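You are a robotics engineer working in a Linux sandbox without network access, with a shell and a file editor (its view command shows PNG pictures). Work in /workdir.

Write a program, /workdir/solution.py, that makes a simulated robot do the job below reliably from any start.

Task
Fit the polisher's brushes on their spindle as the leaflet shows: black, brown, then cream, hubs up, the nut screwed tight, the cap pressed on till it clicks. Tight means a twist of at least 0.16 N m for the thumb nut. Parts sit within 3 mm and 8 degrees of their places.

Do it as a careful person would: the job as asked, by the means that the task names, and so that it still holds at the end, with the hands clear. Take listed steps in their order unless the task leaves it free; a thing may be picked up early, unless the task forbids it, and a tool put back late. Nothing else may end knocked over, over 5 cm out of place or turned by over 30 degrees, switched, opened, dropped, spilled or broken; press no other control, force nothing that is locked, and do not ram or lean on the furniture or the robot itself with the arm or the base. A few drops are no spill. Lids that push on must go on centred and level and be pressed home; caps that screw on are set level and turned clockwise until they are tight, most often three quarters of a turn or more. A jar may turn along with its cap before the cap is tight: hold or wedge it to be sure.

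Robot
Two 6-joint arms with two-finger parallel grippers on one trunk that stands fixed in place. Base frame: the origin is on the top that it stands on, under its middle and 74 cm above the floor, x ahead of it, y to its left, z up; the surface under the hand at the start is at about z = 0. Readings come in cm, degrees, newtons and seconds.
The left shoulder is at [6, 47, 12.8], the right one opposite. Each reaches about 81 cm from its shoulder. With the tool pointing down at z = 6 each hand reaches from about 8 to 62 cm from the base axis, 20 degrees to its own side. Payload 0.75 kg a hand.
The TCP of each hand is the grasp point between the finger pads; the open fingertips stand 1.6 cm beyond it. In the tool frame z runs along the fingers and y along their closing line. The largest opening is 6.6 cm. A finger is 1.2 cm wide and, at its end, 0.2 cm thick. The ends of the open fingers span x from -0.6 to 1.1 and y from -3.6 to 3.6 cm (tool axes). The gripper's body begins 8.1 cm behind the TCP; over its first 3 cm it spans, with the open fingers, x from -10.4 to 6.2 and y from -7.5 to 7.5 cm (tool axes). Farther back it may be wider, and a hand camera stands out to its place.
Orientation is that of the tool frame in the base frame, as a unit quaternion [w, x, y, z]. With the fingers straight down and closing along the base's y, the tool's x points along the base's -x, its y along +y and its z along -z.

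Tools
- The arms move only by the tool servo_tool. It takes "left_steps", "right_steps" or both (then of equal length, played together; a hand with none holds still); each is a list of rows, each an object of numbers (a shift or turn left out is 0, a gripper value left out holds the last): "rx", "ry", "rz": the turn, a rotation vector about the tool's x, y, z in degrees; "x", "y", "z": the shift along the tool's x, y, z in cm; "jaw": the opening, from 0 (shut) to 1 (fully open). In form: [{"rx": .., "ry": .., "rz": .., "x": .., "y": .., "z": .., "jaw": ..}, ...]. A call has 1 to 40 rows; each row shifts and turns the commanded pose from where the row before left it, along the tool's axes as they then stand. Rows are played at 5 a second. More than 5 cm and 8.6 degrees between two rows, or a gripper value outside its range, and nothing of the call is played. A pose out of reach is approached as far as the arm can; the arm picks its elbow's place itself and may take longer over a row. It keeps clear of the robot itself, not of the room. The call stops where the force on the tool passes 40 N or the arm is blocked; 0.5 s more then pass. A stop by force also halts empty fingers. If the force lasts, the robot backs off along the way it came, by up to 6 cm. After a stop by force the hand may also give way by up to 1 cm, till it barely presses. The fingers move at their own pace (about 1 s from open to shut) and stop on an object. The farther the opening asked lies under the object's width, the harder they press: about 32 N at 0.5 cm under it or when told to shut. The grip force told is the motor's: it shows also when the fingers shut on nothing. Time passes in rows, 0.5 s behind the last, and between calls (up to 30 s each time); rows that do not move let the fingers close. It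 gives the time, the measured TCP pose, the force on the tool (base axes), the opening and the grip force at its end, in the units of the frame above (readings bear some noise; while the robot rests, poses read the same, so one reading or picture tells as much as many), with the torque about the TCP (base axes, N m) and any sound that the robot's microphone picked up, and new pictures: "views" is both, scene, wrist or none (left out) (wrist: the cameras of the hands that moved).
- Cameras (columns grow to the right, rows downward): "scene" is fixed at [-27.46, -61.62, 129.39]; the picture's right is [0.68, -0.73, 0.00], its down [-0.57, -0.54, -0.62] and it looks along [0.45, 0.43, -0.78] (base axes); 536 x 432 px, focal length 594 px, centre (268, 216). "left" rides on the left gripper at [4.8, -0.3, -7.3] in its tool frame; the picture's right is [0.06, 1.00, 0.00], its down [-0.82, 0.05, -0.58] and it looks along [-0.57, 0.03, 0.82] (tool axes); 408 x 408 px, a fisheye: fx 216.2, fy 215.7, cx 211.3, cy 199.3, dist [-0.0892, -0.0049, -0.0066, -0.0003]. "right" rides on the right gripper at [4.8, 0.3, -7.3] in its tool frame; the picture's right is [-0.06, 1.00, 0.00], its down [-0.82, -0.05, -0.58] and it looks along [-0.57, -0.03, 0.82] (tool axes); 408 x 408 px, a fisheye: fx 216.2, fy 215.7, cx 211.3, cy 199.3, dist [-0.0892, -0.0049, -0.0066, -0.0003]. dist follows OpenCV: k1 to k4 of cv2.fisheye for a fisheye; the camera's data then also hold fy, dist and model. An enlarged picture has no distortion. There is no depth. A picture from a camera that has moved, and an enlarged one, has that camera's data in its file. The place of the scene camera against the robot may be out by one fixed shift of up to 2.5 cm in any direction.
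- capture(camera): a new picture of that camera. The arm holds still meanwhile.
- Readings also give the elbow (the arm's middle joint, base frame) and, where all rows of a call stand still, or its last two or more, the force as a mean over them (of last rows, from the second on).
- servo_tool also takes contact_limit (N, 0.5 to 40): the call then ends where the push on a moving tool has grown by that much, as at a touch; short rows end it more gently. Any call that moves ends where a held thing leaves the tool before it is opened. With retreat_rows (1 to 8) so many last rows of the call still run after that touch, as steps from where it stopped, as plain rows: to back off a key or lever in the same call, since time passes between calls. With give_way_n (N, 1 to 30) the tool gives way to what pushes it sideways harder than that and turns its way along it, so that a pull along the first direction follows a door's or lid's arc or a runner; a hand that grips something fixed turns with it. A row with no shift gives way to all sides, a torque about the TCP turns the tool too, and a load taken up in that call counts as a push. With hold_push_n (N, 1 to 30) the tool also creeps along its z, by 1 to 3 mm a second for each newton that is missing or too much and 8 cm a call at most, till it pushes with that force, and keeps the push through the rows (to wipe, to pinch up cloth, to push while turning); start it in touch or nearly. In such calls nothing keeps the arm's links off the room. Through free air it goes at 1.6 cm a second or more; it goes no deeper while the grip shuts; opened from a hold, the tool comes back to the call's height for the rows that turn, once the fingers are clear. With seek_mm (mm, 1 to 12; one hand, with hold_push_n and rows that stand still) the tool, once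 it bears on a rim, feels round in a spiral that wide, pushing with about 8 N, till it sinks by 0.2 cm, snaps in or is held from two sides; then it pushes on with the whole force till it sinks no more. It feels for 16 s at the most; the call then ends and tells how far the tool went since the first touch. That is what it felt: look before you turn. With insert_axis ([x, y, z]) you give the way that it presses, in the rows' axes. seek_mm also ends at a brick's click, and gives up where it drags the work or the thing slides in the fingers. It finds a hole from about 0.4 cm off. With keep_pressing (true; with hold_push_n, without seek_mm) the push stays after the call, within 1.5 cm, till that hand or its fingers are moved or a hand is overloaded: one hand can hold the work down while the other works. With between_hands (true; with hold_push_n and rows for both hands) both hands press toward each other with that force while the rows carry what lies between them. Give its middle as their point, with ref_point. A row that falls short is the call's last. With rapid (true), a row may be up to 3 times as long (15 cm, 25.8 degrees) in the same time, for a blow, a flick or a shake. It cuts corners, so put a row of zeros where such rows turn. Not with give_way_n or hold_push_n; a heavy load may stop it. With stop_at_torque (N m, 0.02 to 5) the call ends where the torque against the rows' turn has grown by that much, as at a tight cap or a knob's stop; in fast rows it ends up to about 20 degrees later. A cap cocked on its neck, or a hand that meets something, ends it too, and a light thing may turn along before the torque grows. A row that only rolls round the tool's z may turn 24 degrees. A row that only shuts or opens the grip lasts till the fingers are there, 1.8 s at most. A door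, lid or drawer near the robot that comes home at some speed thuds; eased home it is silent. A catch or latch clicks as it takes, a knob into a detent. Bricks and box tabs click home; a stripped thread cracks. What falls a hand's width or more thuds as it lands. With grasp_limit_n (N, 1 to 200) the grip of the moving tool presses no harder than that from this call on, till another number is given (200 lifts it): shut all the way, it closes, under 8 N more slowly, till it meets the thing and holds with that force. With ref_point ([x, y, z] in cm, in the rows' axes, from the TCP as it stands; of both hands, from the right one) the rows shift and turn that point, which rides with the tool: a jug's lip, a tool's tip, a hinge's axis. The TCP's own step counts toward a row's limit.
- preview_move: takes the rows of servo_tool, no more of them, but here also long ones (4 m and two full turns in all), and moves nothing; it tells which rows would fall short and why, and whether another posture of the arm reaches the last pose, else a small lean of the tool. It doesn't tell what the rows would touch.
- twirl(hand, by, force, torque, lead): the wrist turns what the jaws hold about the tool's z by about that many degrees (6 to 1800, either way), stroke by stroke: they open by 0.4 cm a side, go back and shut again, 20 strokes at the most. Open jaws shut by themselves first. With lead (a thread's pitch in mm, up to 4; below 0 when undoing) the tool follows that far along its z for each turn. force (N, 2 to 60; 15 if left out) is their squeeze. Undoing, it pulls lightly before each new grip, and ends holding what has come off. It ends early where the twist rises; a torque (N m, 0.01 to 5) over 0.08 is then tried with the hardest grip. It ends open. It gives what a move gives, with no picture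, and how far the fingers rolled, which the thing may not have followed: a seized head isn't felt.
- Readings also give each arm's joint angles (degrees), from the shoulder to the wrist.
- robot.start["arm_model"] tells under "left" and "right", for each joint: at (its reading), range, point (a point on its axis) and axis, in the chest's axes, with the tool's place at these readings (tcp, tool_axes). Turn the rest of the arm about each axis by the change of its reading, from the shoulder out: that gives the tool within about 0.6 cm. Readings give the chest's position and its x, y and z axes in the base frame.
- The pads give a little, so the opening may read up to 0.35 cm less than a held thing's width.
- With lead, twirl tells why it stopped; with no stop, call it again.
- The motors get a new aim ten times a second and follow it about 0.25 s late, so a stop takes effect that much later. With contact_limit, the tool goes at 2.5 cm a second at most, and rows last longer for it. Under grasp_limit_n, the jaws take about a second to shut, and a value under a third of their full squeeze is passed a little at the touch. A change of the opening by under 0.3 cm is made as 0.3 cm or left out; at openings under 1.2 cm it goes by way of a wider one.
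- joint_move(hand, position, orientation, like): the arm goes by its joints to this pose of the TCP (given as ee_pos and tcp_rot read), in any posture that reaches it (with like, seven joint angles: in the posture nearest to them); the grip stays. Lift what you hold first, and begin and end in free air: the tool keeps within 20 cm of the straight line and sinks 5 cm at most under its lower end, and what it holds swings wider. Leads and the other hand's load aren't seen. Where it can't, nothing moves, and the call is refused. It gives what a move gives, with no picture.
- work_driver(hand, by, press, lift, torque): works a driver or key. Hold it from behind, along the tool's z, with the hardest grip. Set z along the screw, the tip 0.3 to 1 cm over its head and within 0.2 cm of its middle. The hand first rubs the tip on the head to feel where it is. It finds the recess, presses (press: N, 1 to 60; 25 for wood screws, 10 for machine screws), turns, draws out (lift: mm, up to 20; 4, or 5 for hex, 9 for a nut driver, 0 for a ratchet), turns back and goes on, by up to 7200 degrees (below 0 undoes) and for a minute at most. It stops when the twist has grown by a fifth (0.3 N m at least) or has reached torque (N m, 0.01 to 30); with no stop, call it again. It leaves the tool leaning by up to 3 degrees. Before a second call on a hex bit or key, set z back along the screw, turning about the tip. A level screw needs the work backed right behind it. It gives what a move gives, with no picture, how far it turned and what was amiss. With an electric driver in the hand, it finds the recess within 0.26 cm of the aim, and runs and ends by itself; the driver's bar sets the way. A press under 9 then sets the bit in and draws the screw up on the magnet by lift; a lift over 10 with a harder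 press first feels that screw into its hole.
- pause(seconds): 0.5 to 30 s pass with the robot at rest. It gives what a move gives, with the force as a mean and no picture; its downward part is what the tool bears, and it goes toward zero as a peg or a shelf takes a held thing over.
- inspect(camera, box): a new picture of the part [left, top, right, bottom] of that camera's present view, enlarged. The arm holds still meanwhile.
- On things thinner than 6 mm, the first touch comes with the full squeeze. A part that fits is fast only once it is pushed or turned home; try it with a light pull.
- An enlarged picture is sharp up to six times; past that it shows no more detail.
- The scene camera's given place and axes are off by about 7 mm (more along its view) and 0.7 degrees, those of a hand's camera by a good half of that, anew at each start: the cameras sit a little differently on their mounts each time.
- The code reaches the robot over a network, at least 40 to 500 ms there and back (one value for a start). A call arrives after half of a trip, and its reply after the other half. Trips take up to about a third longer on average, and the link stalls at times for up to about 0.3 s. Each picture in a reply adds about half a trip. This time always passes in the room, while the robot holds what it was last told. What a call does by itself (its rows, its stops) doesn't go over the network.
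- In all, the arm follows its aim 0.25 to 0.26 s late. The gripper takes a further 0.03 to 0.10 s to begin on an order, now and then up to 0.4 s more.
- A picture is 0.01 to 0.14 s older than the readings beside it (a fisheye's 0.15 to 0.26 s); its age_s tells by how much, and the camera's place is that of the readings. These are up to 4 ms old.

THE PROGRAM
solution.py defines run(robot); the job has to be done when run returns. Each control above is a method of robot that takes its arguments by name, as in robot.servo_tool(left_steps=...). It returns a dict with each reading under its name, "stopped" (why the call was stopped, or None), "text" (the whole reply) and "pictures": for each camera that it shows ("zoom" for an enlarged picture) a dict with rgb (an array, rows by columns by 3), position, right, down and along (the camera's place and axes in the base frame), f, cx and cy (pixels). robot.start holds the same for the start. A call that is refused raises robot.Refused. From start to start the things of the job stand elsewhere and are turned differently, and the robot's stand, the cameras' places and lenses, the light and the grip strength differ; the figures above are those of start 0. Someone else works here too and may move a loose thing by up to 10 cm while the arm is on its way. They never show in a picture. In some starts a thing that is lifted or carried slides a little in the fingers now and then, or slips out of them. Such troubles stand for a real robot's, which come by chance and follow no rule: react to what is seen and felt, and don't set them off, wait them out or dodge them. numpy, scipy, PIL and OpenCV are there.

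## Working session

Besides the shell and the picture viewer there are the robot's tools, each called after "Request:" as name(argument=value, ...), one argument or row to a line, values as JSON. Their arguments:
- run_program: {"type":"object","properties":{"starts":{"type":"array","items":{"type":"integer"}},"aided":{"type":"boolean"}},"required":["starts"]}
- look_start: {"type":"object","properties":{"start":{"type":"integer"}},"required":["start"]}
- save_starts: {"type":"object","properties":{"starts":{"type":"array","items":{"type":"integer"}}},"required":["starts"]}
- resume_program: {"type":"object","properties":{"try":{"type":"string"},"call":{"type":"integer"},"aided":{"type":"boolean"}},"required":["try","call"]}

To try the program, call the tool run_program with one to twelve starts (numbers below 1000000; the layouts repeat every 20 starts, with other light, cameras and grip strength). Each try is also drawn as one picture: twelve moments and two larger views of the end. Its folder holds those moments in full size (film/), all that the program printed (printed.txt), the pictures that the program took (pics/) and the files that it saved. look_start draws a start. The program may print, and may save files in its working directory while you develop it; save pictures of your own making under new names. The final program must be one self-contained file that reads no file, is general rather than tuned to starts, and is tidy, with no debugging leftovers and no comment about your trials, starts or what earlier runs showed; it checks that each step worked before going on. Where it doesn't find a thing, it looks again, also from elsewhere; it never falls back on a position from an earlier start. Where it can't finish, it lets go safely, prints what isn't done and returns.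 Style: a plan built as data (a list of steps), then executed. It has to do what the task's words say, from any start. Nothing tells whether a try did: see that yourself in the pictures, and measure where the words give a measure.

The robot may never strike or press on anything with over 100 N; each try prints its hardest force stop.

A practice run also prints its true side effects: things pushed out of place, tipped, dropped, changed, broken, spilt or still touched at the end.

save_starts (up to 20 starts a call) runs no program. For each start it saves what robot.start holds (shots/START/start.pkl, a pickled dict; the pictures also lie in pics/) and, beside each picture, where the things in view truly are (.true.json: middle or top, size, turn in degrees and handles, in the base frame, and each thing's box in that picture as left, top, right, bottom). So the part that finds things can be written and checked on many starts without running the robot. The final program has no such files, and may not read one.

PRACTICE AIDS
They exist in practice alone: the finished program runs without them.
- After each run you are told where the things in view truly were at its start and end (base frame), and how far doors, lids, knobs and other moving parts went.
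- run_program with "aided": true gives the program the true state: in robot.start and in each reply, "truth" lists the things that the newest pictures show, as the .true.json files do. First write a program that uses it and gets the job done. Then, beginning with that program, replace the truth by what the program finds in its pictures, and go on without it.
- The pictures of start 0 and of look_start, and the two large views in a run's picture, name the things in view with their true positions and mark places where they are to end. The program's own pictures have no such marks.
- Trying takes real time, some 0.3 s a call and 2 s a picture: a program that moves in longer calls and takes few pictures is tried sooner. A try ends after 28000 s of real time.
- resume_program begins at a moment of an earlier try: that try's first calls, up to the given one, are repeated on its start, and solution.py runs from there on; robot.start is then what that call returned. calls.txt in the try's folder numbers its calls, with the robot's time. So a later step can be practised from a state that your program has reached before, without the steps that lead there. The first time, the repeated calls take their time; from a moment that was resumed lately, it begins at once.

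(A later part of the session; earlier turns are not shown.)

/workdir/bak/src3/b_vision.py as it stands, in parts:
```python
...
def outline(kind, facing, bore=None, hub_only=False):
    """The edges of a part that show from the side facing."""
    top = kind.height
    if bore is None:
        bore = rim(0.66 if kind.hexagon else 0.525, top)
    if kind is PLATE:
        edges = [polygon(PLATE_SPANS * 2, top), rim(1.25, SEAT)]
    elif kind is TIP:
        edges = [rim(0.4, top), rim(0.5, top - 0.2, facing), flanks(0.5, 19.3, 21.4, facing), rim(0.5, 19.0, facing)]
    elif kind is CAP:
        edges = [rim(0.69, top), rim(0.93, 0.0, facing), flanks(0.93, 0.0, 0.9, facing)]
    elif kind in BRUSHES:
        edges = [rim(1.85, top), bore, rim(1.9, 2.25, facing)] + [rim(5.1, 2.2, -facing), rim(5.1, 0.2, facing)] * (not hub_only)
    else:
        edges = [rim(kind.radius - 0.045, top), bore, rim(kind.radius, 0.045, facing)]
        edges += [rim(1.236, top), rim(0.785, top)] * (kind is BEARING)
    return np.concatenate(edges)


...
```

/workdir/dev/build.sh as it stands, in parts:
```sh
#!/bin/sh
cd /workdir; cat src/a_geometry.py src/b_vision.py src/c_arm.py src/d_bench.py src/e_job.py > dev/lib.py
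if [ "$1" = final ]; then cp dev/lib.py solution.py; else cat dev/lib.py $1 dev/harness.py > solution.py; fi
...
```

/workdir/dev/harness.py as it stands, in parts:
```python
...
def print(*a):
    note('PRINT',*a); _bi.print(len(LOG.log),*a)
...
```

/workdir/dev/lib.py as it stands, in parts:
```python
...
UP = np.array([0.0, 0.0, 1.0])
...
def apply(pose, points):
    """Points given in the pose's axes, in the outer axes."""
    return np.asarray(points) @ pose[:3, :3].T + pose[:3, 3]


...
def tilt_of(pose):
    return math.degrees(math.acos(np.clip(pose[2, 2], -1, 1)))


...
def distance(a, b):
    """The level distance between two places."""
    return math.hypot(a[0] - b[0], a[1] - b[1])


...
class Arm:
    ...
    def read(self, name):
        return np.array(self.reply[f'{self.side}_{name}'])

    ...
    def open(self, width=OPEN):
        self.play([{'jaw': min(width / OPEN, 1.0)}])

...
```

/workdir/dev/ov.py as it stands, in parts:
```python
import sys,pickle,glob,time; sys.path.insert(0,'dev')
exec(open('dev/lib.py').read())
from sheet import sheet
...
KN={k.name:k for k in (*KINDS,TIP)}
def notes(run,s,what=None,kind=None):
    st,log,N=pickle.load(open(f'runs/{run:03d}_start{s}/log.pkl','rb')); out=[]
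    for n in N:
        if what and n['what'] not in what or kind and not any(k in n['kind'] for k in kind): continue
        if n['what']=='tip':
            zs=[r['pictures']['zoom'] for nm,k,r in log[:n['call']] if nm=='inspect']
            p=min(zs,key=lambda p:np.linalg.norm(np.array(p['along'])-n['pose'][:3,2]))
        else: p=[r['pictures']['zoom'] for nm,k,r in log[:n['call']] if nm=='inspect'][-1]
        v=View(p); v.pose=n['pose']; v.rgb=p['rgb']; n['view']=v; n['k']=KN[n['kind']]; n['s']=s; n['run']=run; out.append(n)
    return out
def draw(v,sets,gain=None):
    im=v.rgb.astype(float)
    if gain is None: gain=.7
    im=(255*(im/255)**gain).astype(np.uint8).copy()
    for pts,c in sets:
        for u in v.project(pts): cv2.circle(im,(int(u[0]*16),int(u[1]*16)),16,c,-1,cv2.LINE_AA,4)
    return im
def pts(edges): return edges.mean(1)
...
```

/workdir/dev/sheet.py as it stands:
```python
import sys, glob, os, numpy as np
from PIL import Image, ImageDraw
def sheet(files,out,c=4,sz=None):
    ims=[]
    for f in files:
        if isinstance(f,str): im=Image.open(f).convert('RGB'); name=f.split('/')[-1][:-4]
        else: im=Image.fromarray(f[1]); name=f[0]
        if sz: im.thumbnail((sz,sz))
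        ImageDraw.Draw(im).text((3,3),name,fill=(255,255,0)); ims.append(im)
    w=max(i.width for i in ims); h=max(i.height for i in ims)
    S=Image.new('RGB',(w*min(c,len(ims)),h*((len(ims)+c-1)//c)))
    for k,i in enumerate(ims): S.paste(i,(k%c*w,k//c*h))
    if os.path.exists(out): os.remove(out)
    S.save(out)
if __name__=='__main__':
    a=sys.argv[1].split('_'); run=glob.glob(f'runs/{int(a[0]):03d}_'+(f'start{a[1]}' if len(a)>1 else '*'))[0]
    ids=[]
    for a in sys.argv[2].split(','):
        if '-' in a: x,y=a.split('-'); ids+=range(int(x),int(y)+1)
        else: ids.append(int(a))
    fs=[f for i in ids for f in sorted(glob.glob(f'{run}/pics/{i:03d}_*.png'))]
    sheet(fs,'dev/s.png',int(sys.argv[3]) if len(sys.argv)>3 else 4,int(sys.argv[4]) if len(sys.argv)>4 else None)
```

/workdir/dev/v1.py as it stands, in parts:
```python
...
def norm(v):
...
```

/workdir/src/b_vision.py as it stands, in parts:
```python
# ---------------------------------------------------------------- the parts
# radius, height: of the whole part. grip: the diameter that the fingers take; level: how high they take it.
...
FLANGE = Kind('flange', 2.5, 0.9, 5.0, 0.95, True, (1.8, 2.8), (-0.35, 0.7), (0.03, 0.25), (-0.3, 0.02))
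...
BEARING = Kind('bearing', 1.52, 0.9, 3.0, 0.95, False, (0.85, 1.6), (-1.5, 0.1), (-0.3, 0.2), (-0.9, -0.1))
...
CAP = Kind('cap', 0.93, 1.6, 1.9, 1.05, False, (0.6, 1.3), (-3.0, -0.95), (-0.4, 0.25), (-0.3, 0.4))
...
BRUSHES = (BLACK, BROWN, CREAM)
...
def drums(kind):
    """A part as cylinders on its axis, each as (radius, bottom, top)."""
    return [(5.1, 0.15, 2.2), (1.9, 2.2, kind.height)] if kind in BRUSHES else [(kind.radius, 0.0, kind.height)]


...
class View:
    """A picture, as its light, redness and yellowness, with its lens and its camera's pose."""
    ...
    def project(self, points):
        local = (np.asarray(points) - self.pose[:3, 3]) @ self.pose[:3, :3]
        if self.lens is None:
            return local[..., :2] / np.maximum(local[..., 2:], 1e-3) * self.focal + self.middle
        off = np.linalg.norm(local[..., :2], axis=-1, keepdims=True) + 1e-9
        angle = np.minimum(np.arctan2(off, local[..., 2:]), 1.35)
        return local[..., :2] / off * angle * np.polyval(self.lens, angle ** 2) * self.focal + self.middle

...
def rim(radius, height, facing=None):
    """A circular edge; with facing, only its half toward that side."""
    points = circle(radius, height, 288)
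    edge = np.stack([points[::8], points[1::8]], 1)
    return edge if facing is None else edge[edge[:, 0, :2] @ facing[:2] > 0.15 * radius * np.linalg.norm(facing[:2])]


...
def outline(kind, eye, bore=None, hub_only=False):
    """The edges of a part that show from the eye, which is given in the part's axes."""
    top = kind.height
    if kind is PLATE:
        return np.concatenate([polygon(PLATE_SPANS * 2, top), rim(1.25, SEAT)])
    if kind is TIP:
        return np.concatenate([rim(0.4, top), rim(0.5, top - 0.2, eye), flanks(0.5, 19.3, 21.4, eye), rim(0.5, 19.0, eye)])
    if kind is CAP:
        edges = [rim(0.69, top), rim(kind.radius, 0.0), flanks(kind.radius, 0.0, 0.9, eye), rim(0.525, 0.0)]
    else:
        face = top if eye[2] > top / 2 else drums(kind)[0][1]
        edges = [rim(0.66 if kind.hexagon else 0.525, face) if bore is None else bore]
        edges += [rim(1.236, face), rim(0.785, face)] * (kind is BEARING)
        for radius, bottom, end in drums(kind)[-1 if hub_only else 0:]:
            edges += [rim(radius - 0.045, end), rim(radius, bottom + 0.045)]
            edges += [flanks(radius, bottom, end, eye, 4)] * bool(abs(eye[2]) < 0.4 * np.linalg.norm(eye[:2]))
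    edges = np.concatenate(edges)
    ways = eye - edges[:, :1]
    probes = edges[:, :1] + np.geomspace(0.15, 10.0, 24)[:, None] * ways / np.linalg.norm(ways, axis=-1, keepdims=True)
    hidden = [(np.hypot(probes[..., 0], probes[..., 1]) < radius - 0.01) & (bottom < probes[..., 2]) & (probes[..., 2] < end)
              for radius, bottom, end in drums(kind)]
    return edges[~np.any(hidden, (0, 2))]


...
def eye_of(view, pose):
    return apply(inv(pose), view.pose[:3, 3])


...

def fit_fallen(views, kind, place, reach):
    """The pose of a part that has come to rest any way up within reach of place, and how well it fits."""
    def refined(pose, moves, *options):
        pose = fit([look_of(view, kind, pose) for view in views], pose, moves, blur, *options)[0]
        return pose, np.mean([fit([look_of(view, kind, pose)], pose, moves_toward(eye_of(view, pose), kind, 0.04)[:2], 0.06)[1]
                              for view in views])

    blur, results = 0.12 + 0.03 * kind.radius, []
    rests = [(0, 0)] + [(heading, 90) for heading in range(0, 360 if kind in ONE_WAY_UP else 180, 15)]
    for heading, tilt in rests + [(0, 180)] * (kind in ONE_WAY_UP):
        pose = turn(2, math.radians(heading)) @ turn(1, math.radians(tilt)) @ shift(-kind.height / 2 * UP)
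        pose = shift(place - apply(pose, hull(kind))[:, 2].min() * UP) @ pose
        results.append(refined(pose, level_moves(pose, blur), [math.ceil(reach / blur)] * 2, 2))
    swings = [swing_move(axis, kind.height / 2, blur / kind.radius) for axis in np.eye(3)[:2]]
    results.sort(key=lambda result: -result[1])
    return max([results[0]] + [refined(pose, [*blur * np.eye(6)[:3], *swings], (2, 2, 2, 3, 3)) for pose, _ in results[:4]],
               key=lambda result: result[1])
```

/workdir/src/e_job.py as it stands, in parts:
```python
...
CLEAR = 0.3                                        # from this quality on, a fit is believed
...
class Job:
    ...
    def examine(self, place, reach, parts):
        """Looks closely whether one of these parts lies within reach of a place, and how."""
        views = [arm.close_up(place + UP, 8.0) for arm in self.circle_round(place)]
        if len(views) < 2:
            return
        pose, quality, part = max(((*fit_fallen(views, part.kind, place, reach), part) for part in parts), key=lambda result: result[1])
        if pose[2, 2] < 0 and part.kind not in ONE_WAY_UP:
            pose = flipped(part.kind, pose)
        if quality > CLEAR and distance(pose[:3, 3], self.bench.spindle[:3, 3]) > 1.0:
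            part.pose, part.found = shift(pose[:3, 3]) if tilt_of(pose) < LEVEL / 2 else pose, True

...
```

```bash
cd /workdir && for s in 1 2 4; do echo "== $s"; grep -E "DROPPED|RIGHT|GAVEUP|fallen|PRINT|Error|strangers|tour" runs/025_start$s/notes.txt | tail -n +3 | cut -c1-190; done
```

```text
== 1
[71] DROPPED flange [ 42.   -34.09   0.  ] ([41.9, -45.8, 0.5], 124.0, 180)
[81]   strangers 3 [(array([ 42.24, -45.28]), np.float64(2.3), ['flange']), (array([ 69.82, -37.4 ]), np.float64(1.7), ['flange']), (array([ 74.82, -41.65]), np.float64(1.8), ['flange'])]
[91]   fallen flange [ 42.24 -45.28   0.  ] 2.28 3 -> [ 42.33 -45.28   0.45] tilt 0.0 head 0 q 0.68 ([41.9, -45.8, 0.5], 124.0, 180)
[91] RIGHT flange [ 42.33 -45.28   0.  ] ([41.9, -45.8, 0.5], 124.0, 180)
[107] PRINT Mishap: the fingers did not get down round the cap.
[118]   strangers 3 [(array([36.49,  6.11]), np.float64(1.4), ['cap']), (array([3.25, 5.25]), np.float64(1.0), ['cap']), (array([4.38, 4.38]), np.float64(1.1), ['cap'])]
[128]   fallen cap [36.49  6.11  0.  ] 1.41 3 -> [36.76  6.11  0.8 ] tilt 0.0 head 0 q 0.79 ([36.7, 5.7, 0.8], -14.0, 0)
[150] DROPPED cap [46.27 45.89  0.  ] ([52.1, 59.6, 0.8], -179.0, 180)
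[160]   strangers 3 [(array([51.59, 60.09]), np.float64(1.4), ['cap'])]
[170]   fallen cap [51.59 60.09  0.  ] 1.41 3 -> [51.51 60.16  0.8 ] tilt 180.0 head 0 q 0.81 ([52.1, 59.6, 0.8], -179.0, 180)
[204]   strangers 3 [(array([32.28, 16.51]), np.float64(1.4), ['cap'])]
[214]   fallen cap [32.28 16.51  0.  ] 1.36 3 -> [32.46 16.67  1.05] tilt 90.0 head -15 q 0.68 ([32.6, 16.3, 0.9], -108.0, 90)
[237] RIGHT cap [32. 16.  0.] ([28.3, 17.0, 7.2], -93.0, 1)
[256] DROPPED black brush [44.88 42.98  0.  ] ([26.8, 32.0, 1.8], 148.0, 180)
[266]   strangers 3 [(array([26.49, 32.32]), np.float64(4.7), ['black brush'])]
[276]   fallen black brush [26.49 32.32  0.  ] 4.7 3 -> [26.46 32.36  2.35] tilt 177.1 head -13 q 0.66 ([26.8, 32.0, 1.8], 148.0, 180)
[276] PRINT Mishap: no hand can get at the black brush.
[276] PRINT Mishap: no hand can get at the black brush.
[276] GAVEUP black brush
[298] DROPPED thumb nut [ 41.61 -23.99   0.  ] ([33.3, -24.2, 0.7], 39.0, 180)
[308]   strangers 3 [(array([ 33.3 , -23.86]), np.float64(2.1), ['thumb nut']), (array([ 67.49, -42.78]), np.float64(2.3), ['thumb nut']), (array([ 73.84, -37.93]), np.float64(1.5), ['thumb 
[318]   fallen thumb nut [ 33.3  -23.86   0.  ] 2.14 3 -> [ 33.47 -23.86   0.7 ] tilt 0.0 head 0 q 0.77 ([33.3, -24.2, 0.7], 39.0, 180)
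[318] RIGHT thumb nut [ 33.47 -23.86   0.  ] ([33.3, -24.2, 0.7], 39.0, 180)
[341] DROPPED cream brush [17.36  9.13  0.  ] ([24.9, 18.2, 1.8], 66.0, 0)
[351]   strangers 3 [(array([24.7 , 18.45]), np.float64(4.1), ['cream brush'])]
[361]   fallen cream brush [24.7  18.45  0.  ] 4.1 3 -> [24.88 18.49  2.16] tilt 4.0 head 173 q 0.42 ([24.9, 18.2, 1.8], 66.0, 0)
[361] RIGHT cream brush [25.01 18.47  0.  ] ([24.9, 18.2, 1.8], 66.0, 0)
[383] DROPPED brown brush [ 44.32 -14.94   0.  ] ([45.4, -19.7, 1.8], 75.0, 0)
[393]   strangers 3 [(array([ 45.59, -19.23]), np.float64(4.2), ['brown brush'])]
[403]   fallen brown brush [ 45.59 -19.23   0.  ] 4.17 3 -> [ 45.39 -19.24   2.02] tilt 0.8 head 136 q 0.57 ([45.4, -19.7, 1.8], 75.0, 0)
[403] RIGHT brown brush [ 45.41 -19.26   0.  ] ([45.4, -19.7, 1.8], 75.0, 0)
== 2
[63] PRINT Mishap: stopped in row 5 (right hand): the held thing left the tool; the commanded pose is now the measured one.
[75]   strangers 3 [(array([ 73.28, -13.03]), np.float64(2.8), ['thumb nut']), (array([39.49, -9.14]), np.float64(2.0), ['thumb nut']), (array([ 68.2 , -14.07]), np.float64(1.5), ['thumb nut
[82]   fallen thumb nut [ 73.28 -13.03   0.  ] 2.79 2 -> [ 74.22 -13.63   1.7 ] tilt 90.0 head 90 q 0.22 ([39.5, -9.0, 0.7], 98.0, 0)
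[92]   fallen thumb nut [39.49 -9.14  0.  ] 1.97 3 -> [39.45 -9.05  0.7 ] tilt 0.0 head 0 q 0.75 ([39.5, -9.0, 0.7], 98.0, 0)
[113] DROPPED thumb nut [ 42.21 -49.53   0.  ] ([38.2, -34.1, 0.7], -111.0, 0)
[123]   strangers 3 [(array([ 38.11, -34.22]), np.float64(2.0), ['thumb nut']), (array([ 61.75, -19.88]), np.float64(1.2), ['thumb nut']), (array([ -5.13, -36.57]), np.float64(2.0), ['thumb 
[133]   fallen thumb nut [ 38.11 -34.22   0.  ] 1.97 3 -> [ 38.11 -34.08   0.7 ] tilt 0.0 head 0 q 0.75 ([38.2, -34.1, 0.7], -111.0, 0)
[133] RIGHT thumb nut [ 38.11 -34.08   0.  ] ([38.2, -34.1, 0.7], -111.0, 0)
[154] DROPPED bearing [ 45.54 -53.87   0.  ] ([45.1, -52.2, 0.5], 15.0, 0)
[164]   strangers 3 [(array([ 44.89, -52.39]), np.float64(1.7), ['bearing']), (array([ 40.77, -87.59]), np.float64(5.1), ['bearing']), (array([ 49.38, -87.75]), np.float64(1.2), ['bearing'])
[174]   fallen bearing [ 44.89 -52.39   0.  ] 1.66 3 -> [ 44.98 -52.39   0.45] tilt 0.0 head 0 q 0.78 ([45.1, -52.2, 0.5], 15.0, 0)
[174] RIGHT bearing [ 44.98 -52.39   0.  ] ([45.1, -52.2, 0.5], 15.0, 0)
[195] DROPPED spacer [43.62 54.23  0.  ] ([35.1, 56.6, 0.6], -48.0, 180)
[205]   strangers 3 [(array([35.43, 56.47]), np.float64(1.9), ['spacer'])]
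[215]   fallen spacer [35.43 56.47  0.  ] 1.93 3 -> [35.46 56.55  0.93] tilt 3.1 head 180 q 0.75 ([35.1, 56.6, 0.6], -48.0, 180)
[215] RIGHT spacer [35.5  56.55  0.  ] ([35.1, 56.6, 0.6], -48.0, 180)
[234] DROPPED brown brush [15.23 -9.73  0.  ] ([16.2, -9.6, 1.8], 78.0, 0)
[244]   strangers 3 [(array([16.19, -9.54]), np.float64(4.2), ['brown brush'])]
[254]   fallen brown brush [16.19 -9.54  0.  ] 4.15 3 -> [16.11 -9.47  1.9 ] tilt 2.9 head -90 q 0.42 ([16.2, -9.6, 1.8], 78.0, 0)
[254] RIGHT brown brush [16.11 -9.38  0.  ] ([16.2, -9.6, 1.8], 78.0, 0)
[276] DROPPED cream brush [30.83 18.91  0.  ] ([24.4, 14.2, 1.8], 172.0, 0)
[286]   strangers 3 [(array([24.6 , 14.04]), np.float64(4.1), ['cream brush']), (array([60.2 , -6.15]), np.float64(3.8), ['cream brush'])]
[296]   fallen cream brush [24.6  14.04  0.  ] 4.15 3 -> [24.7  14.14  1.98] tilt 3.0 head 141 q 0.57 ([24.4, 14.2, 1.8], 172.0, 0)
[296] RIGHT cream brush [24.78 14.08  0.  ] ([24.4, 14.2, 1.8], 172.0, 0)
[314] DROPPED black brush [48.92 51.9   0.  ] ([43.6, 53.1, 1.8], -109.0, 0)
[324]   strangers 3 [(array([43.99, 52.97]), np.float64(4.1), ['black brush'])]
[334]   fallen black brush [43.99 52.97  0.  ] 4.06 3 -> [43.95 53.    2.11] tilt 2.0 head 180 q 0.63 ([43.6, 53.1, 1.8], -109.0, 0)
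[334] RIGHT black brush [44.01 53.    0.  ] ([43.6, 53.1, 1.8], -109.0, 0)
== 4
[67] DROPPED black brush [38.76 62.01  0.  ] ([31.8, 63.6, 1.8], 84.0, 0)
[77]   strangers 3 [(array([32.43, 63.63]), np.float64(4.2), ['black brush'])]
[87]   fallen black brush [32.43 63.63  0.  ] 4.18 3 -> [32.29 63.46  2.2 ] tilt 1.1 head 165 q 0.49 ([31.8, 63.6, 1.8], 84.0, 0)
[87] RIGHT black brush [32.32 63.46  0.  ] ([31.8, 63.6, 1.8], 84.0, 0)
[109] DROPPED bearing [45.37 69.94  0.  ] ([41.3, 80.7, 0.5], 142.0, 0)
[119]   strangers 3 [(array([41.85, 80.63]), np.float64(1.6), ['bearing'])]
[129]   fallen bearing [41.85 80.63  0.  ] 1.58 3 -> [41.66 80.63  0.9 ] tilt 7.6 head 0 q 0.74 ([41.3, 80.7, 0.5], 142.0, 0)
[129] RIGHT bearing [41.66 80.63  0.  ] ([41.3, 80.7, 0.5], 142.0, 0)
[152] DROPPED flange [ 9.63 12.08  0.  ] ([-0.2, 26.0, 0.5], -58.0, 0)
[162]   strangers 3 [(array([ 0.43, 25.7 ]), np.float64(2.3), ['flange']), (array([-11.23,  14.79]), np.float64(4.0), ['flange'])]
[172]   fallen flange [ 0.43 25.7   0.  ] 2.33 3 -> [ 0.49 25.61  0.45] tilt 0.0 head 0 q 0.69 ([-0.2, 26.0, 0.5], -58.0, 0)
[172] RIGHT flange [ 0.49 25.61  0.  ] ([-0.2, 26.0, 0.5], -58.0, 0)
[195] DROPPED cap [18.01 -0.27  0.  ] ([37.0, -12.1, 0.9], -19.0, 90)
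[205]   strangers 3 [(array([ 1.6 , -5.98]), np.float64(2.2), ['cap']), (array([ 37.48, -12.09]), np.float64(1.6), ['cap']), (array([ 8.96, 36.6 ]), np.float64(1.8), ['cap']), (array([  3.44
[212]   fallen cap [ 1.6  -5.98  0.  ] 2.25 2 -> [ 1.9  -6.35  0.86] tilt 90.0 head 156 q 0.32 ([37.0, -12.1, 0.9], -19.0, 90)
[212] PRINT Mishap: no hand can get at the cap.
[212] PRINT Mishap: no hand can get at the cap.
[212] GAVEUP cap
[231] DROPPED brown brush [24.29 -9.26  0.  ] ([24.1, -10.4, 1.8], 128.0, 0)
[241]   strangers 3 [(array([ 25.  , -10.24]), np.float64(4.1), ['brown brush']), (array([-4.66,  5.62]), np.float64(2.3), ['cap']), (array([ 37.75, -12.16]), np.float64(1.4), ['cap'])]
[251]   fallen brown brush [ 25.   -10.24   0.  ] 4.13 3 -> [ 24.8  -10.22   1.89] tilt 1.6 head -75 q 0.5 ([24.1, -10.4, 1.8], 128.0, 0)
[262]   fallen cap [-4.66  5.62  0.  ] 2.31 3 -> [-1.51  4.25  0.95] tilt 67.8 head -69 q 0.37 ([37.0, -12.1, 0.9], -19.0, 90)
[262] RIGHT brown brush [ 24.79 -10.17   0.  ] ([24.1, -10.4, 1.8], 128.0, 0)
[286] DROPPED spacer [13.87  3.71  0.  ] ([21.4, -8.0, 3.0], -101.0, 180)
[296]   strangers 3 [(array([ 8.91, 36.61]), np.float64(1.8), ['cap']), (array([ 3.74, 36.6 ]), np.float64(1.4), ['cap']), (array([14.75, 53.75]), np.float64(1.0), ['cap']), (array([15.75, 5
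[307]   fallen cap [ 8.91 36.61  0.  ] 1.82 3 -> [ 9.75 35.81  1.31] tilt 80.9 head -90 q 0.3 ([37.0, -12.1, 0.9], -19.0, 90)
[317]   fallen cap [ 3.74 36.6   0.  ] 1.44 3 -> [ 3.49 35.55  1.03] tilt 80.9 head -90 q 0.39 ([37.0, -12.1, 0.9], -19.0, 90)
[317] tour left 7 ['spacer']
[333]   strangers 10 [(array([ 37.64, -12.21]), np.float64(1.4), ['cap']), (array([-2.51, 54.1 ]), np.float64(1.3), ['cap']), (array([-6.93, 53.14]), np.float64(2.0), ['cap'])]
[344]   fallen cap [ 37.64 -12.21   0.  ] 1.4 3 -> [ 37.71 -11.95   0.96] tilt 90.0 head 73 q 0.67 ([37.0, -12.1, 0.9], -19.0, 90)
[344] tour right 7 ['spacer']
[359]   strangers 17 []
[370]   fallen spacer [31.54 15.89  0.35] 6.5 3 -> [29.93 14.73  1.9 ] tilt 71.1 head 0 q 0.34 ([39.0, 28.6, 0.6], 103.0, 0)
[370] PRINT Mishap: no hand can get at the spacer.
[370] PRINT Mishap: no hand can get at the spacer.
[370] GAVEUP spacer
```

```bash
cd /workdir && cat >> dev/ov.py <<'E'
E
python3 - <<'E'
s=open('/workdir/dev/ov.py').read()
s=s.replace("        if n['what']=='tip':\n","""        if n['what']=='fallen':
            zs=[r['pictures']['zoom'] for nm,k,r in log[:n['call']] if nm=='inspect'][-len(n['poses']):]; n['views']=[]
            for p,P in zip(zs,n['poses']): v=View(p); v.pose=P; v.rgb=p['rgb']; n['views'].append(v)
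            n['k']=KN[n['kind']]; n['s']=s; out.append(n); continue
        if n['what']=='tip':
""")
open('/workdir/dev/ov.py','w').write(s)
E
cat > dev/m8.py <<'E'
# m8 RUN S:CALL,... [refit]  overlays of fallen fits
exec(open('dev/ov.py').read().split("if __name__=='__main__':\n    ims")[0])
ims=[]
for sc in sys.argv[2].split(','):
    s,c=map(int,sc.split(':'))
    for n in notes(int(sys.argv[1]),s,['fallen']):
        if n['call']!=c: continue
        k=n['k']; P,q=n['res'],n['q']
        if len(sys.argv)>3: P,q=fit_fallen(n['views'],k,n['guess'],n['reach']); print(sc,k.name,apply(P,k.height/2*UP),round(tilt_of(P)),'q %.2f'%q)
        for v in n['views']:
            im=draw(v,[(apply(P,pts(outline(k,eye_of(v,P)))),(255,0,255))])
            if k not in BRUSHES:
                u=v.project(apply(P,k.height/2*UP)).astype(int); h=100; u=np.clip(u,h,im.shape[0]-h); im=im[u[1]-h:u[1]+h,u[0]-h:u[0]+h]
            ims.append((f'{sc} {q:.2f}',im))
sheet(ims,'dev/s.png',6,290)
E
python3 dev/m8.py 25 1:318,2:133,1:276,1:361,1:214,2:254
```

```text
(no output)
```

View /workdir/dev/s.png

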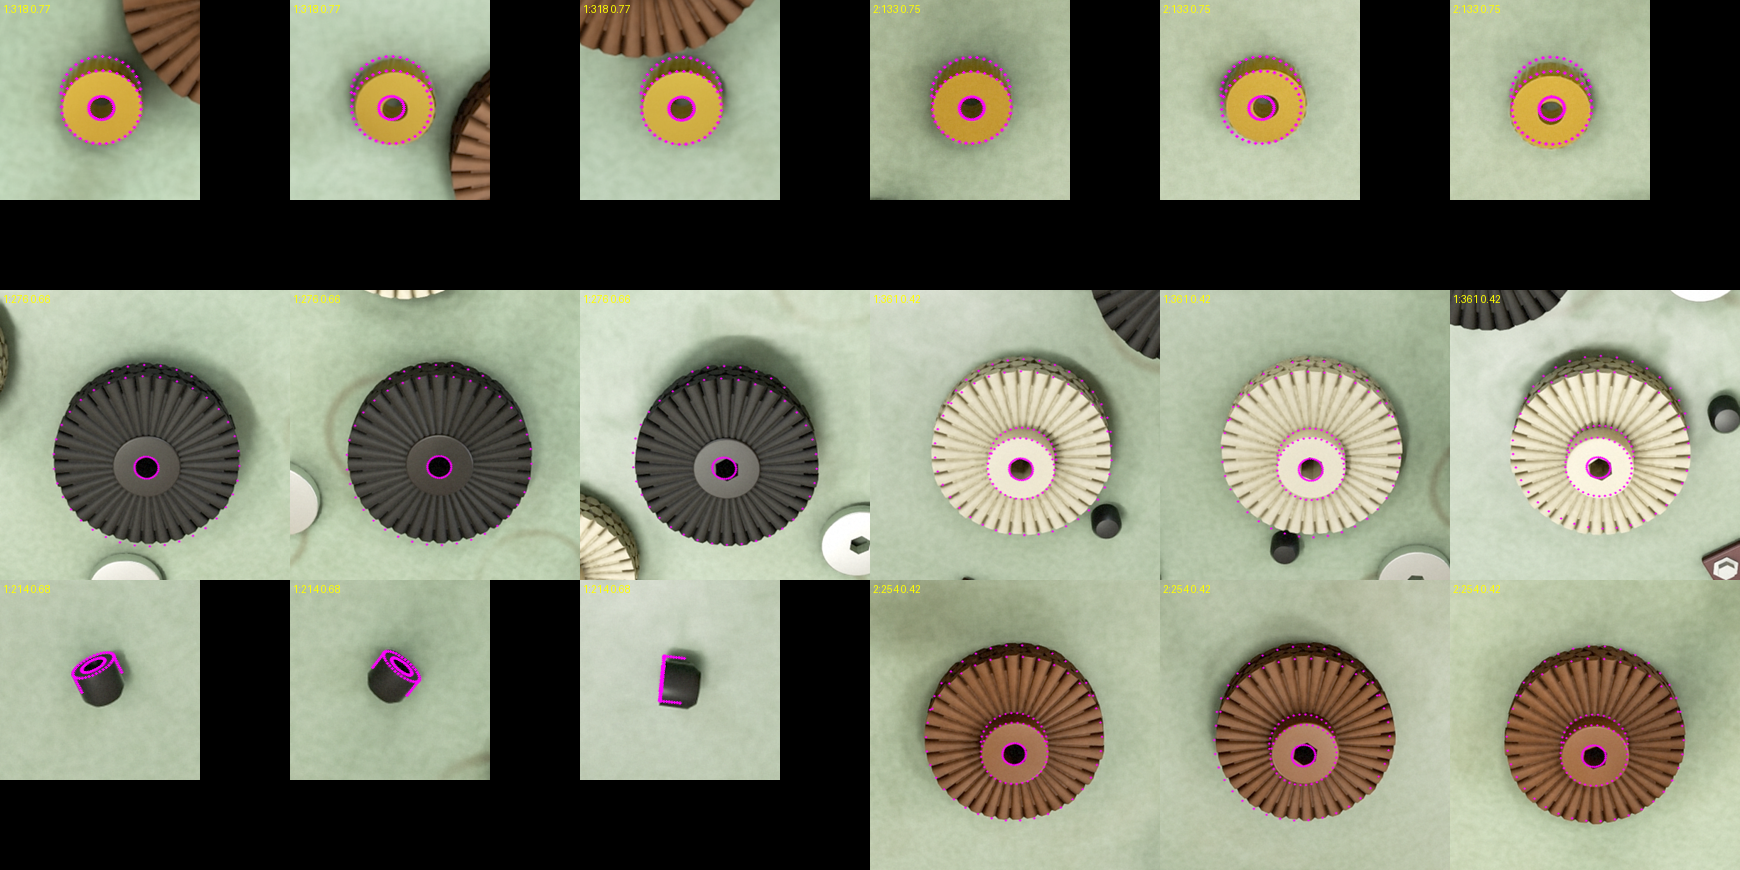

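```bash
cd /workdir && sed -n '/RIGHT flange/,/Mishap/p' runs/025_start1/notes.txt | cut -c1-170; sed -n '/fallen cap \[51/,/RIGHT cap/p' runs/025_start1/notes.txt | grep -v settle | cut -c1-170
python3 - <<'E'
def sub(f,a,b):
    s=open(f).read(); assert s.count(a)==1,(f,a,s.count(a)); open(f,'w').write(s.replace(a,b))
V='src/b_vision.py'; J='src/e_job.py'; B='src/d_bench.py'
sub(V,"""    return [(5.1, 0.15, 2.2), (1.9, 2.2, kind.height)] if kind in BRUSHES else [(kind.radius, 0.0, kind.height)]
""","""    if kind in BRUSHES:
        return [(5.15, 0.1, 2.2), (1.9, 2.2, kind.height)]
    return [(kind.radius, 0.0, 1.15), (0.69, 1.15, kind.height)] if kind is CAP else [(kind.radius, 0.0, kind.height)]
""")
sub(V,"        edges += [rim(1.236, face), rim(0.785, face)] * (kind is BEARING)\n","        edges += [rim(1.236, face), rim(0.785, face)] * (kind is BEARING) + [rim(1.88, face)] * (kind in BRUSHES and face < top)\n")
sub(V,"drums(kind)[0][1]\n","0.0\n")
sub(V,"""    return max([results[0]] + [refined(pose, [*blur * np.eye(6)[:3], *swings], (2, 2, 2, 3, 3)) for pose, _ in results[:4]],
               key=lambda result: result[1])
""","""    leaning = [refined(pose, [*blur * np.eye(6)[:3], *swings], (2, 2, 2, 3, 3)) for pose, _ in results[:4]]
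    return max([results[0]] + [(pose, quality - 0.08) for pose, quality in leaning], key=lambda result: result[1])
""")
sub(J,"if quality > CLEAR and distance(","if quality > CLEAR * (1.15 if part.kind in BRUSHES else 1.55) and distance(")
E
sh dev/build.sh dev/x_drop.py
cat > dev/m9.py <<'E'
# per-class qualities of all fallen fits of a run
exec(open('dev/ov.py').read().split("if __name__=='__main__':\n    ims")[0])
import re
src=open('dev/lib.py').read(); i=src.index('def fit_fallen'); j=src.index('\n\n\n',i) if '\n\n\n' in src[i:] else None
f=src[i:src.index('# ------',i)].replace("    return max([results[0]]","    global CL; CL=[max([q for p,q in results if abs(tilt_of(p)-t)<5] or [0]) for t in (0,90,180)]+[max(q for p,q in leaning)]\n    return max([results[0]]"); exec(f)
for s in eval(sys.argv[2]):
    for n in notes(int(sys.argv[1]),s,['fallen'],sys.argv[3].split(',') if len(sys.argv)>3 else None):
        k=n['k']; t0=time.time(); P,q=fit_fallen(n['views'],k,n['guess'],n['reach']); c=apply(P,k.height/2*UP)
        T=[t for t in n['truth'] if k.name.split()[-1] in t['name'] and (k is FLANGE)==('flange' in t['name'])]
        T=min(T,key=lambda t:np.linalg.norm(np.array(t['centre'])-c)) if T else None
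        print(s,n['call'],k.name,'tilt',round(tilt_of(P)),'q %.2f'%q,np.array(CL),T and (np.array(T['centre'])-c,T['tilt']),'t %.0f'%(time.time()-t0))
E
python3 dev/m9.py 25 "(1,2,4)" brush,cap
```

```text
[91] RIGHT flange [ 42.33 -45.28   0.  ] ([41.9, -45.8, 0.5], 124.0, 180)
[92] pick cap left [36.58  6.08  0.  ] lean 20 slant 20 swing -136
[98]   close cap [36.58  6.08  0.  ] -> [36.89  5.95  0.31] tilt 0.0 q 0.75 ([36.7, 5.7, 0.8], -14.0, 0)
[102]     settle 0.16
[104]     settle 0.49
[107] PRINT Mishap: the fingers did not get down round the cap.
[170]   fallen cap [51.59 60.09  0.  ] 1.41 3 -> [51.51 60.16  0.8 ] tilt 180.0 head 0 q 0.81 ([52.1, 59.6, 0.8], -179.0, 180)
[172] pick cap left [51.51 60.16  0.  ] lean -40 slant 140 swing -64
[176]   close cap [51.51 60.16  1.6 ] -> [51.74 59.93  1.76] tilt 180.0 q 0.8 ([52.1, 59.6, 0.8], -179.0, 180)
[182]   take 1.82 15.5 in tool [-0.22 -0.    1.53] [ 3.1  0.9 -0.3]
[184] put cap left [32. 16.  0.]
[187]   held cap d [ 0.08  0.   -0.11] at [27.99 17.06  7.23] tilt 86.9 yaw 13.8 q 0.59 ([29.0, 16.6, 7.2], -110.0, 90)
[204]   strangers 3 [(array([32.28, 16.51]), np.float64(1.4), ['cap'])]
[214]   fallen cap [32.28 16.51  0.  ] 1.36 3 -> [32.46 16.67  1.05] tilt 90.0 head -15 q 0.68 ([32.6, 16.3, 0.9], -108.0, 90)
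[216] pick cap left [32.46 16.67  0.  ] lean -40 slant 50 swing 34
[220]   close cap [31.69 16.88  1.05] -> [31.55 16.73  0.86] tilt 90.0 q 0.64 ([32.6, 16.3, 0.9], -108.0, 90)
[226]   take 1.79 12.5 in tool [0.02 0.   1.08] [ 2.6 -2.8 -0.4]
[228] put cap left [32. 16.  0.]
[231]   held cap d [ 0.15  0.01 -0.07] at [28.4  17.16  6.3 ] tilt 3.4 yaw 42.5 q 0.51 ([28.3, 17.0, 7.2], -93.0, 1)
[237] RIGHT cap [32. 16.  0.] ([28.3, 17.0, 7.2], -93.0, 1)
1 128 cap tilt 0 q 0.79 [0.79 0.41 0.56 0.78] (array([-0.06, -0.41,  0.  ]), 0) t 2
1 170 cap tilt 180 q 0.81 [0.54 0.4  0.81 0.81] (array([ 0.59, -0.56,  0.  ]), 180) t 2
1 214 cap tilt 90 q 0.69 [0.42 0.69 0.32 0.69] (array([ 0.17, -0.36, -0.03]), 90) t 2
1 276 black brush tilt 180 q 0.61 [0.29 0.19 0.61 0.61] (array([ 0.28, -0.23, -0.  ]), 180) t 6
1 361 cream brush tilt 180 q 0.38 [0.3  0.16 0.38 0.4 ] (array([ 0.06, -0.25, -0.  ]), 0) t 5
1 403 brown brush tilt 0 q 0.61 [0.61 0.13 0.42 0.62] (array([-0.08, -0.58,  0.1 ]), 0) t 5
2 254 brown brush tilt 0 q 0.49 [0.49 0.15 0.34 0.53] (array([ 0.12, -0.16,  0.1 ]), 0) t 5
2 296 cream brush tilt 0 q 0.61 [0.61 0.13 0.39 0.64] (array([-0.31,  0.1 ,  0.1 ]), 0) t 5
2 334 black brush tilt 0 q 0.65 [0.65 0.15 0.39 0.7 ] (array([-0.46,  0.1 ,  0.1 ]), 0) t 5
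4 87 black brush tilt 0 q 0.48 [0.48 0.16 0.41 0.56] (array([-0.76,  0.18,  0.1 ]), 0) t 5
4 212 cap tilt 90 q 0.22 [0.17 0.21 0.15 0.3 ] (array([35.14, -5.65,  0.15]), 90) t 2
4 251 brown brush tilt 0 q 0.55 [0.55 0.16 0.34 0.58] (array([-0.7 , -0.18,  0.1 ]), 0) t 5
4 262 cap tilt 69 q 0.23 [0.07 0.18 0.08 0.31] (array([ 38.65, -16.24,   0.27]), 90) t 3
4 307 cap tilt 90 q 0.24 [0.09 0.24 0.08 0.25] (array([ 27.21, -47.93,  -0.03]), 90) t 3
4 317 cap tilt 90 q 0.31 [0.15 0.31 0.12 0.3 ] (array([ 33.81, -47.77,  -0.03]), 90) t 2
4 344 cap tilt 90 q 0.62 [0.41 0.62 0.25 0.69] (array([-0.75, -0.11, -0.03]), 90) t 3
```

```bash
cd /workdir && wc -l src/*.py && cat dev/build.sh && cat src/a_geometry.py
```

```text
  133 src/a_geometry.py
  323 src/b_vision.py
  192 src/c_arm.py
  291 src/d_bench.py
  537 src/e_job.py
 1476 total
#!/bin/sh
cd /workdir; cat src/a_geometry.py src/b_vision.py src/c_arm.py src/d_bench.py src/e_job.py > dev/lib.py
if [ "$1" = final ]; then cp dev/lib.py solution.py; else cat dev/lib.py $1 dev/harness.py > solution.py; fi
python3 -c "import solution" && rm -rf __pycache__
import itertools
import math
from collections import namedtuple

import cv2
import numpy as np
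from numpy.linalg import inv
from scipy import ndimage
from scipy.optimize import least_squares
from scipy.spatial.transform import Rotation

# ---------------------------------------------------------------- geometry
# Lengths are in cm, poses are 4 x 4 matrices, and most functions take stacks of them.

SHOULDER = {'left': np.array([6.0, 47.0, 12.8]), 'right': np.array([6.0, -47.0, 12.8])}
UPPER_ARM = np.array([5.955, 0.0, 30.0])
FOREARM = 30.0
HAND = 19.97
JOINT_AXES = (2, 1, 1, 2, 1, 2)
JOINT_LOW = np.radians([-170, -98, 26, -110, 14, -165])
JOINT_HIGH = np.radians([170, 66, 160, 110, 121, 165])
STIFFNESS = np.array([73.0, 245.0, 280.0, 30.0, 100.0, 9.0])    # N m per radian
UP = np.array([0.0, 0.0, 1.0])


def turn(axis, angle):
    """The pose turned by angle (radians) about the x, y or z axis (0, 1, 2)."""
    pose = np.zeros(np.shape(angle) + (4, 4))
    i, j = (axis + 1) % 3, (axis + 2) % 3
    pose[..., axis, axis] = pose[..., 3, 3] = 1
    pose[..., i, i] = pose[..., j, j] = np.cos(angle)
    pose[..., j, i] = np.sin(angle)
    pose[..., i, j] = -np.sin(angle)
    return pose


def shift(vector):
    pose = np.tile(np.eye(4), np.shape(vector)[:-1] + (1, 1))
    pose[..., :3, 3] = vector
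    return pose


def pose_from(position, rotation):
    pose = shift(position)
    pose[..., :3, :3] = rotation.as_matrix()
    return pose


def apply(pose, points):
    """Points given in the pose's axes, in the outer axes."""
    return np.asarray(points) @ pose[:3, :3].T + pose[:3, 3]


def angle_between(a, b):
    """The turn from pose a to pose b, as a rotation vector in degrees in a's axes."""
    return Rotation.from_matrix(a[:3, :3].T @ b[:3, :3]).as_rotvec(degrees=True)


def tool_pose(position, heading, lean, point=(0.0, 0.0, 0.0)):
    """Fingers down but leaning toward heading (degrees), with that point of the tool at position."""
    return (shift(position) @ turn(2, np.radians(heading)) @ turn(1, np.radians(180 - np.asarray(lean)))
            @ shift(-np.asarray(point)))


def line(start, end, step=3.0, degrees=6.0):
    """Poses along the straight way from start (left out) to end."""
    way, swing = end[:3, 3] - start[:3, 3], angle_between(start, end)
    count = max(1, math.ceil(max(np.linalg.norm(way) / step, np.linalg.norm(swing) / degrees)))
    share = np.arange(1, count + 1)[:, None] / count
    return shift(share * way) @ start @ pose_from(0 * share * way, Rotation.from_rotvec(share * swing, degrees=True))


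def bearing(side, position):
    way = np.asarray(position)[:2] - SHOULDER[side][:2]
    return math.degrees(math.atan2(way[1], way[0]))


def heading_of(pose, axis=0):
    return math.degrees(math.atan2(pose[1, axis], pose[0, axis]))


def tilt_of(pose):
    return math.degrees(math.acos(np.clip(pose[2, 2], -1, 1)))


def slant_of(held):
    """The tool's lean at which a part that has this pose in its axes would be upright."""
    return math.degrees(math.atan2(-held[0, 2], -held[2, 2]))


def wrap(angle, period):
    return (angle + period / 2) % period - period / 2


def distance(a, b):
    """The level distance between two places."""
    return math.hypot(a[0] - b[0], a[1] - b[1])


def chain(side, joints):
    """The poses of the six joints and, last, of the tool."""
    links = (SHOULDER[side], 0 * UP, UPPER_ARM, FOREARM * UP, 0 * UP, 0 * UP)
    poses = [np.eye(4)]
    for k, (link, axis) in enumerate(zip(links, JOINT_AXES)):
        poses.append(poses[-1] @ shift(link) @ turn(axis, joints[..., k]))
    return poses[1:] + [poses[-1] @ shift(HAND * UP)]


def forward(side, joints):
    return chain(side, joints)[-1]


def inverse(side, pose):
    """The joint angles for a tool pose; out of reach, those of the stretched arm."""
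    wrist = pose[..., :3, 3] - HAND * pose[..., :3, 2] - SHOULDER[side]
    upper, kink = np.linalg.norm(UPPER_ARM), math.atan2(UPPER_ARM[0], UPPER_ARM[2])
    bend = np.arccos(np.clip(((wrist ** 2).sum(-1) - upper ** 2 - FOREARM ** 2) / (2 * upper * FOREARM), -1, 1))
    waist = np.arctan2(wrist[..., 1], wrist[..., 0])
    shoulder = (np.arctan2(np.hypot(wrist[..., 0], wrist[..., 1]), wrist[..., 2]) - kink
                - np.arctan2(FOREARM * np.sin(bend), upper + FOREARM * np.cos(bend)))
    rest = turn(1, -shoulder - bend - kink) @ turn(2, -waist) @ pose
    return np.stack([waist, shoulder, bend + kink, np.arctan2(rest[..., 1, 2], rest[..., 0, 2]),
                     np.arccos(np.clip(rest[..., 2, 2], -1, 1)), np.arctan2(rest[..., 2, 1], -rest[..., 2, 0])], -1)


def jacobian(side, joints, point):
    """How a point of the tool moves with each joint, in cm per radian (3 x 6)."""
    poses = chain(side, joints)
    place = apply(poses[-1], point)
    return np.array([np.cross(pose[:3, axis], place - pose[:3, 3]) for pose, axis in zip(poses, JOINT_AXES)]).T
```

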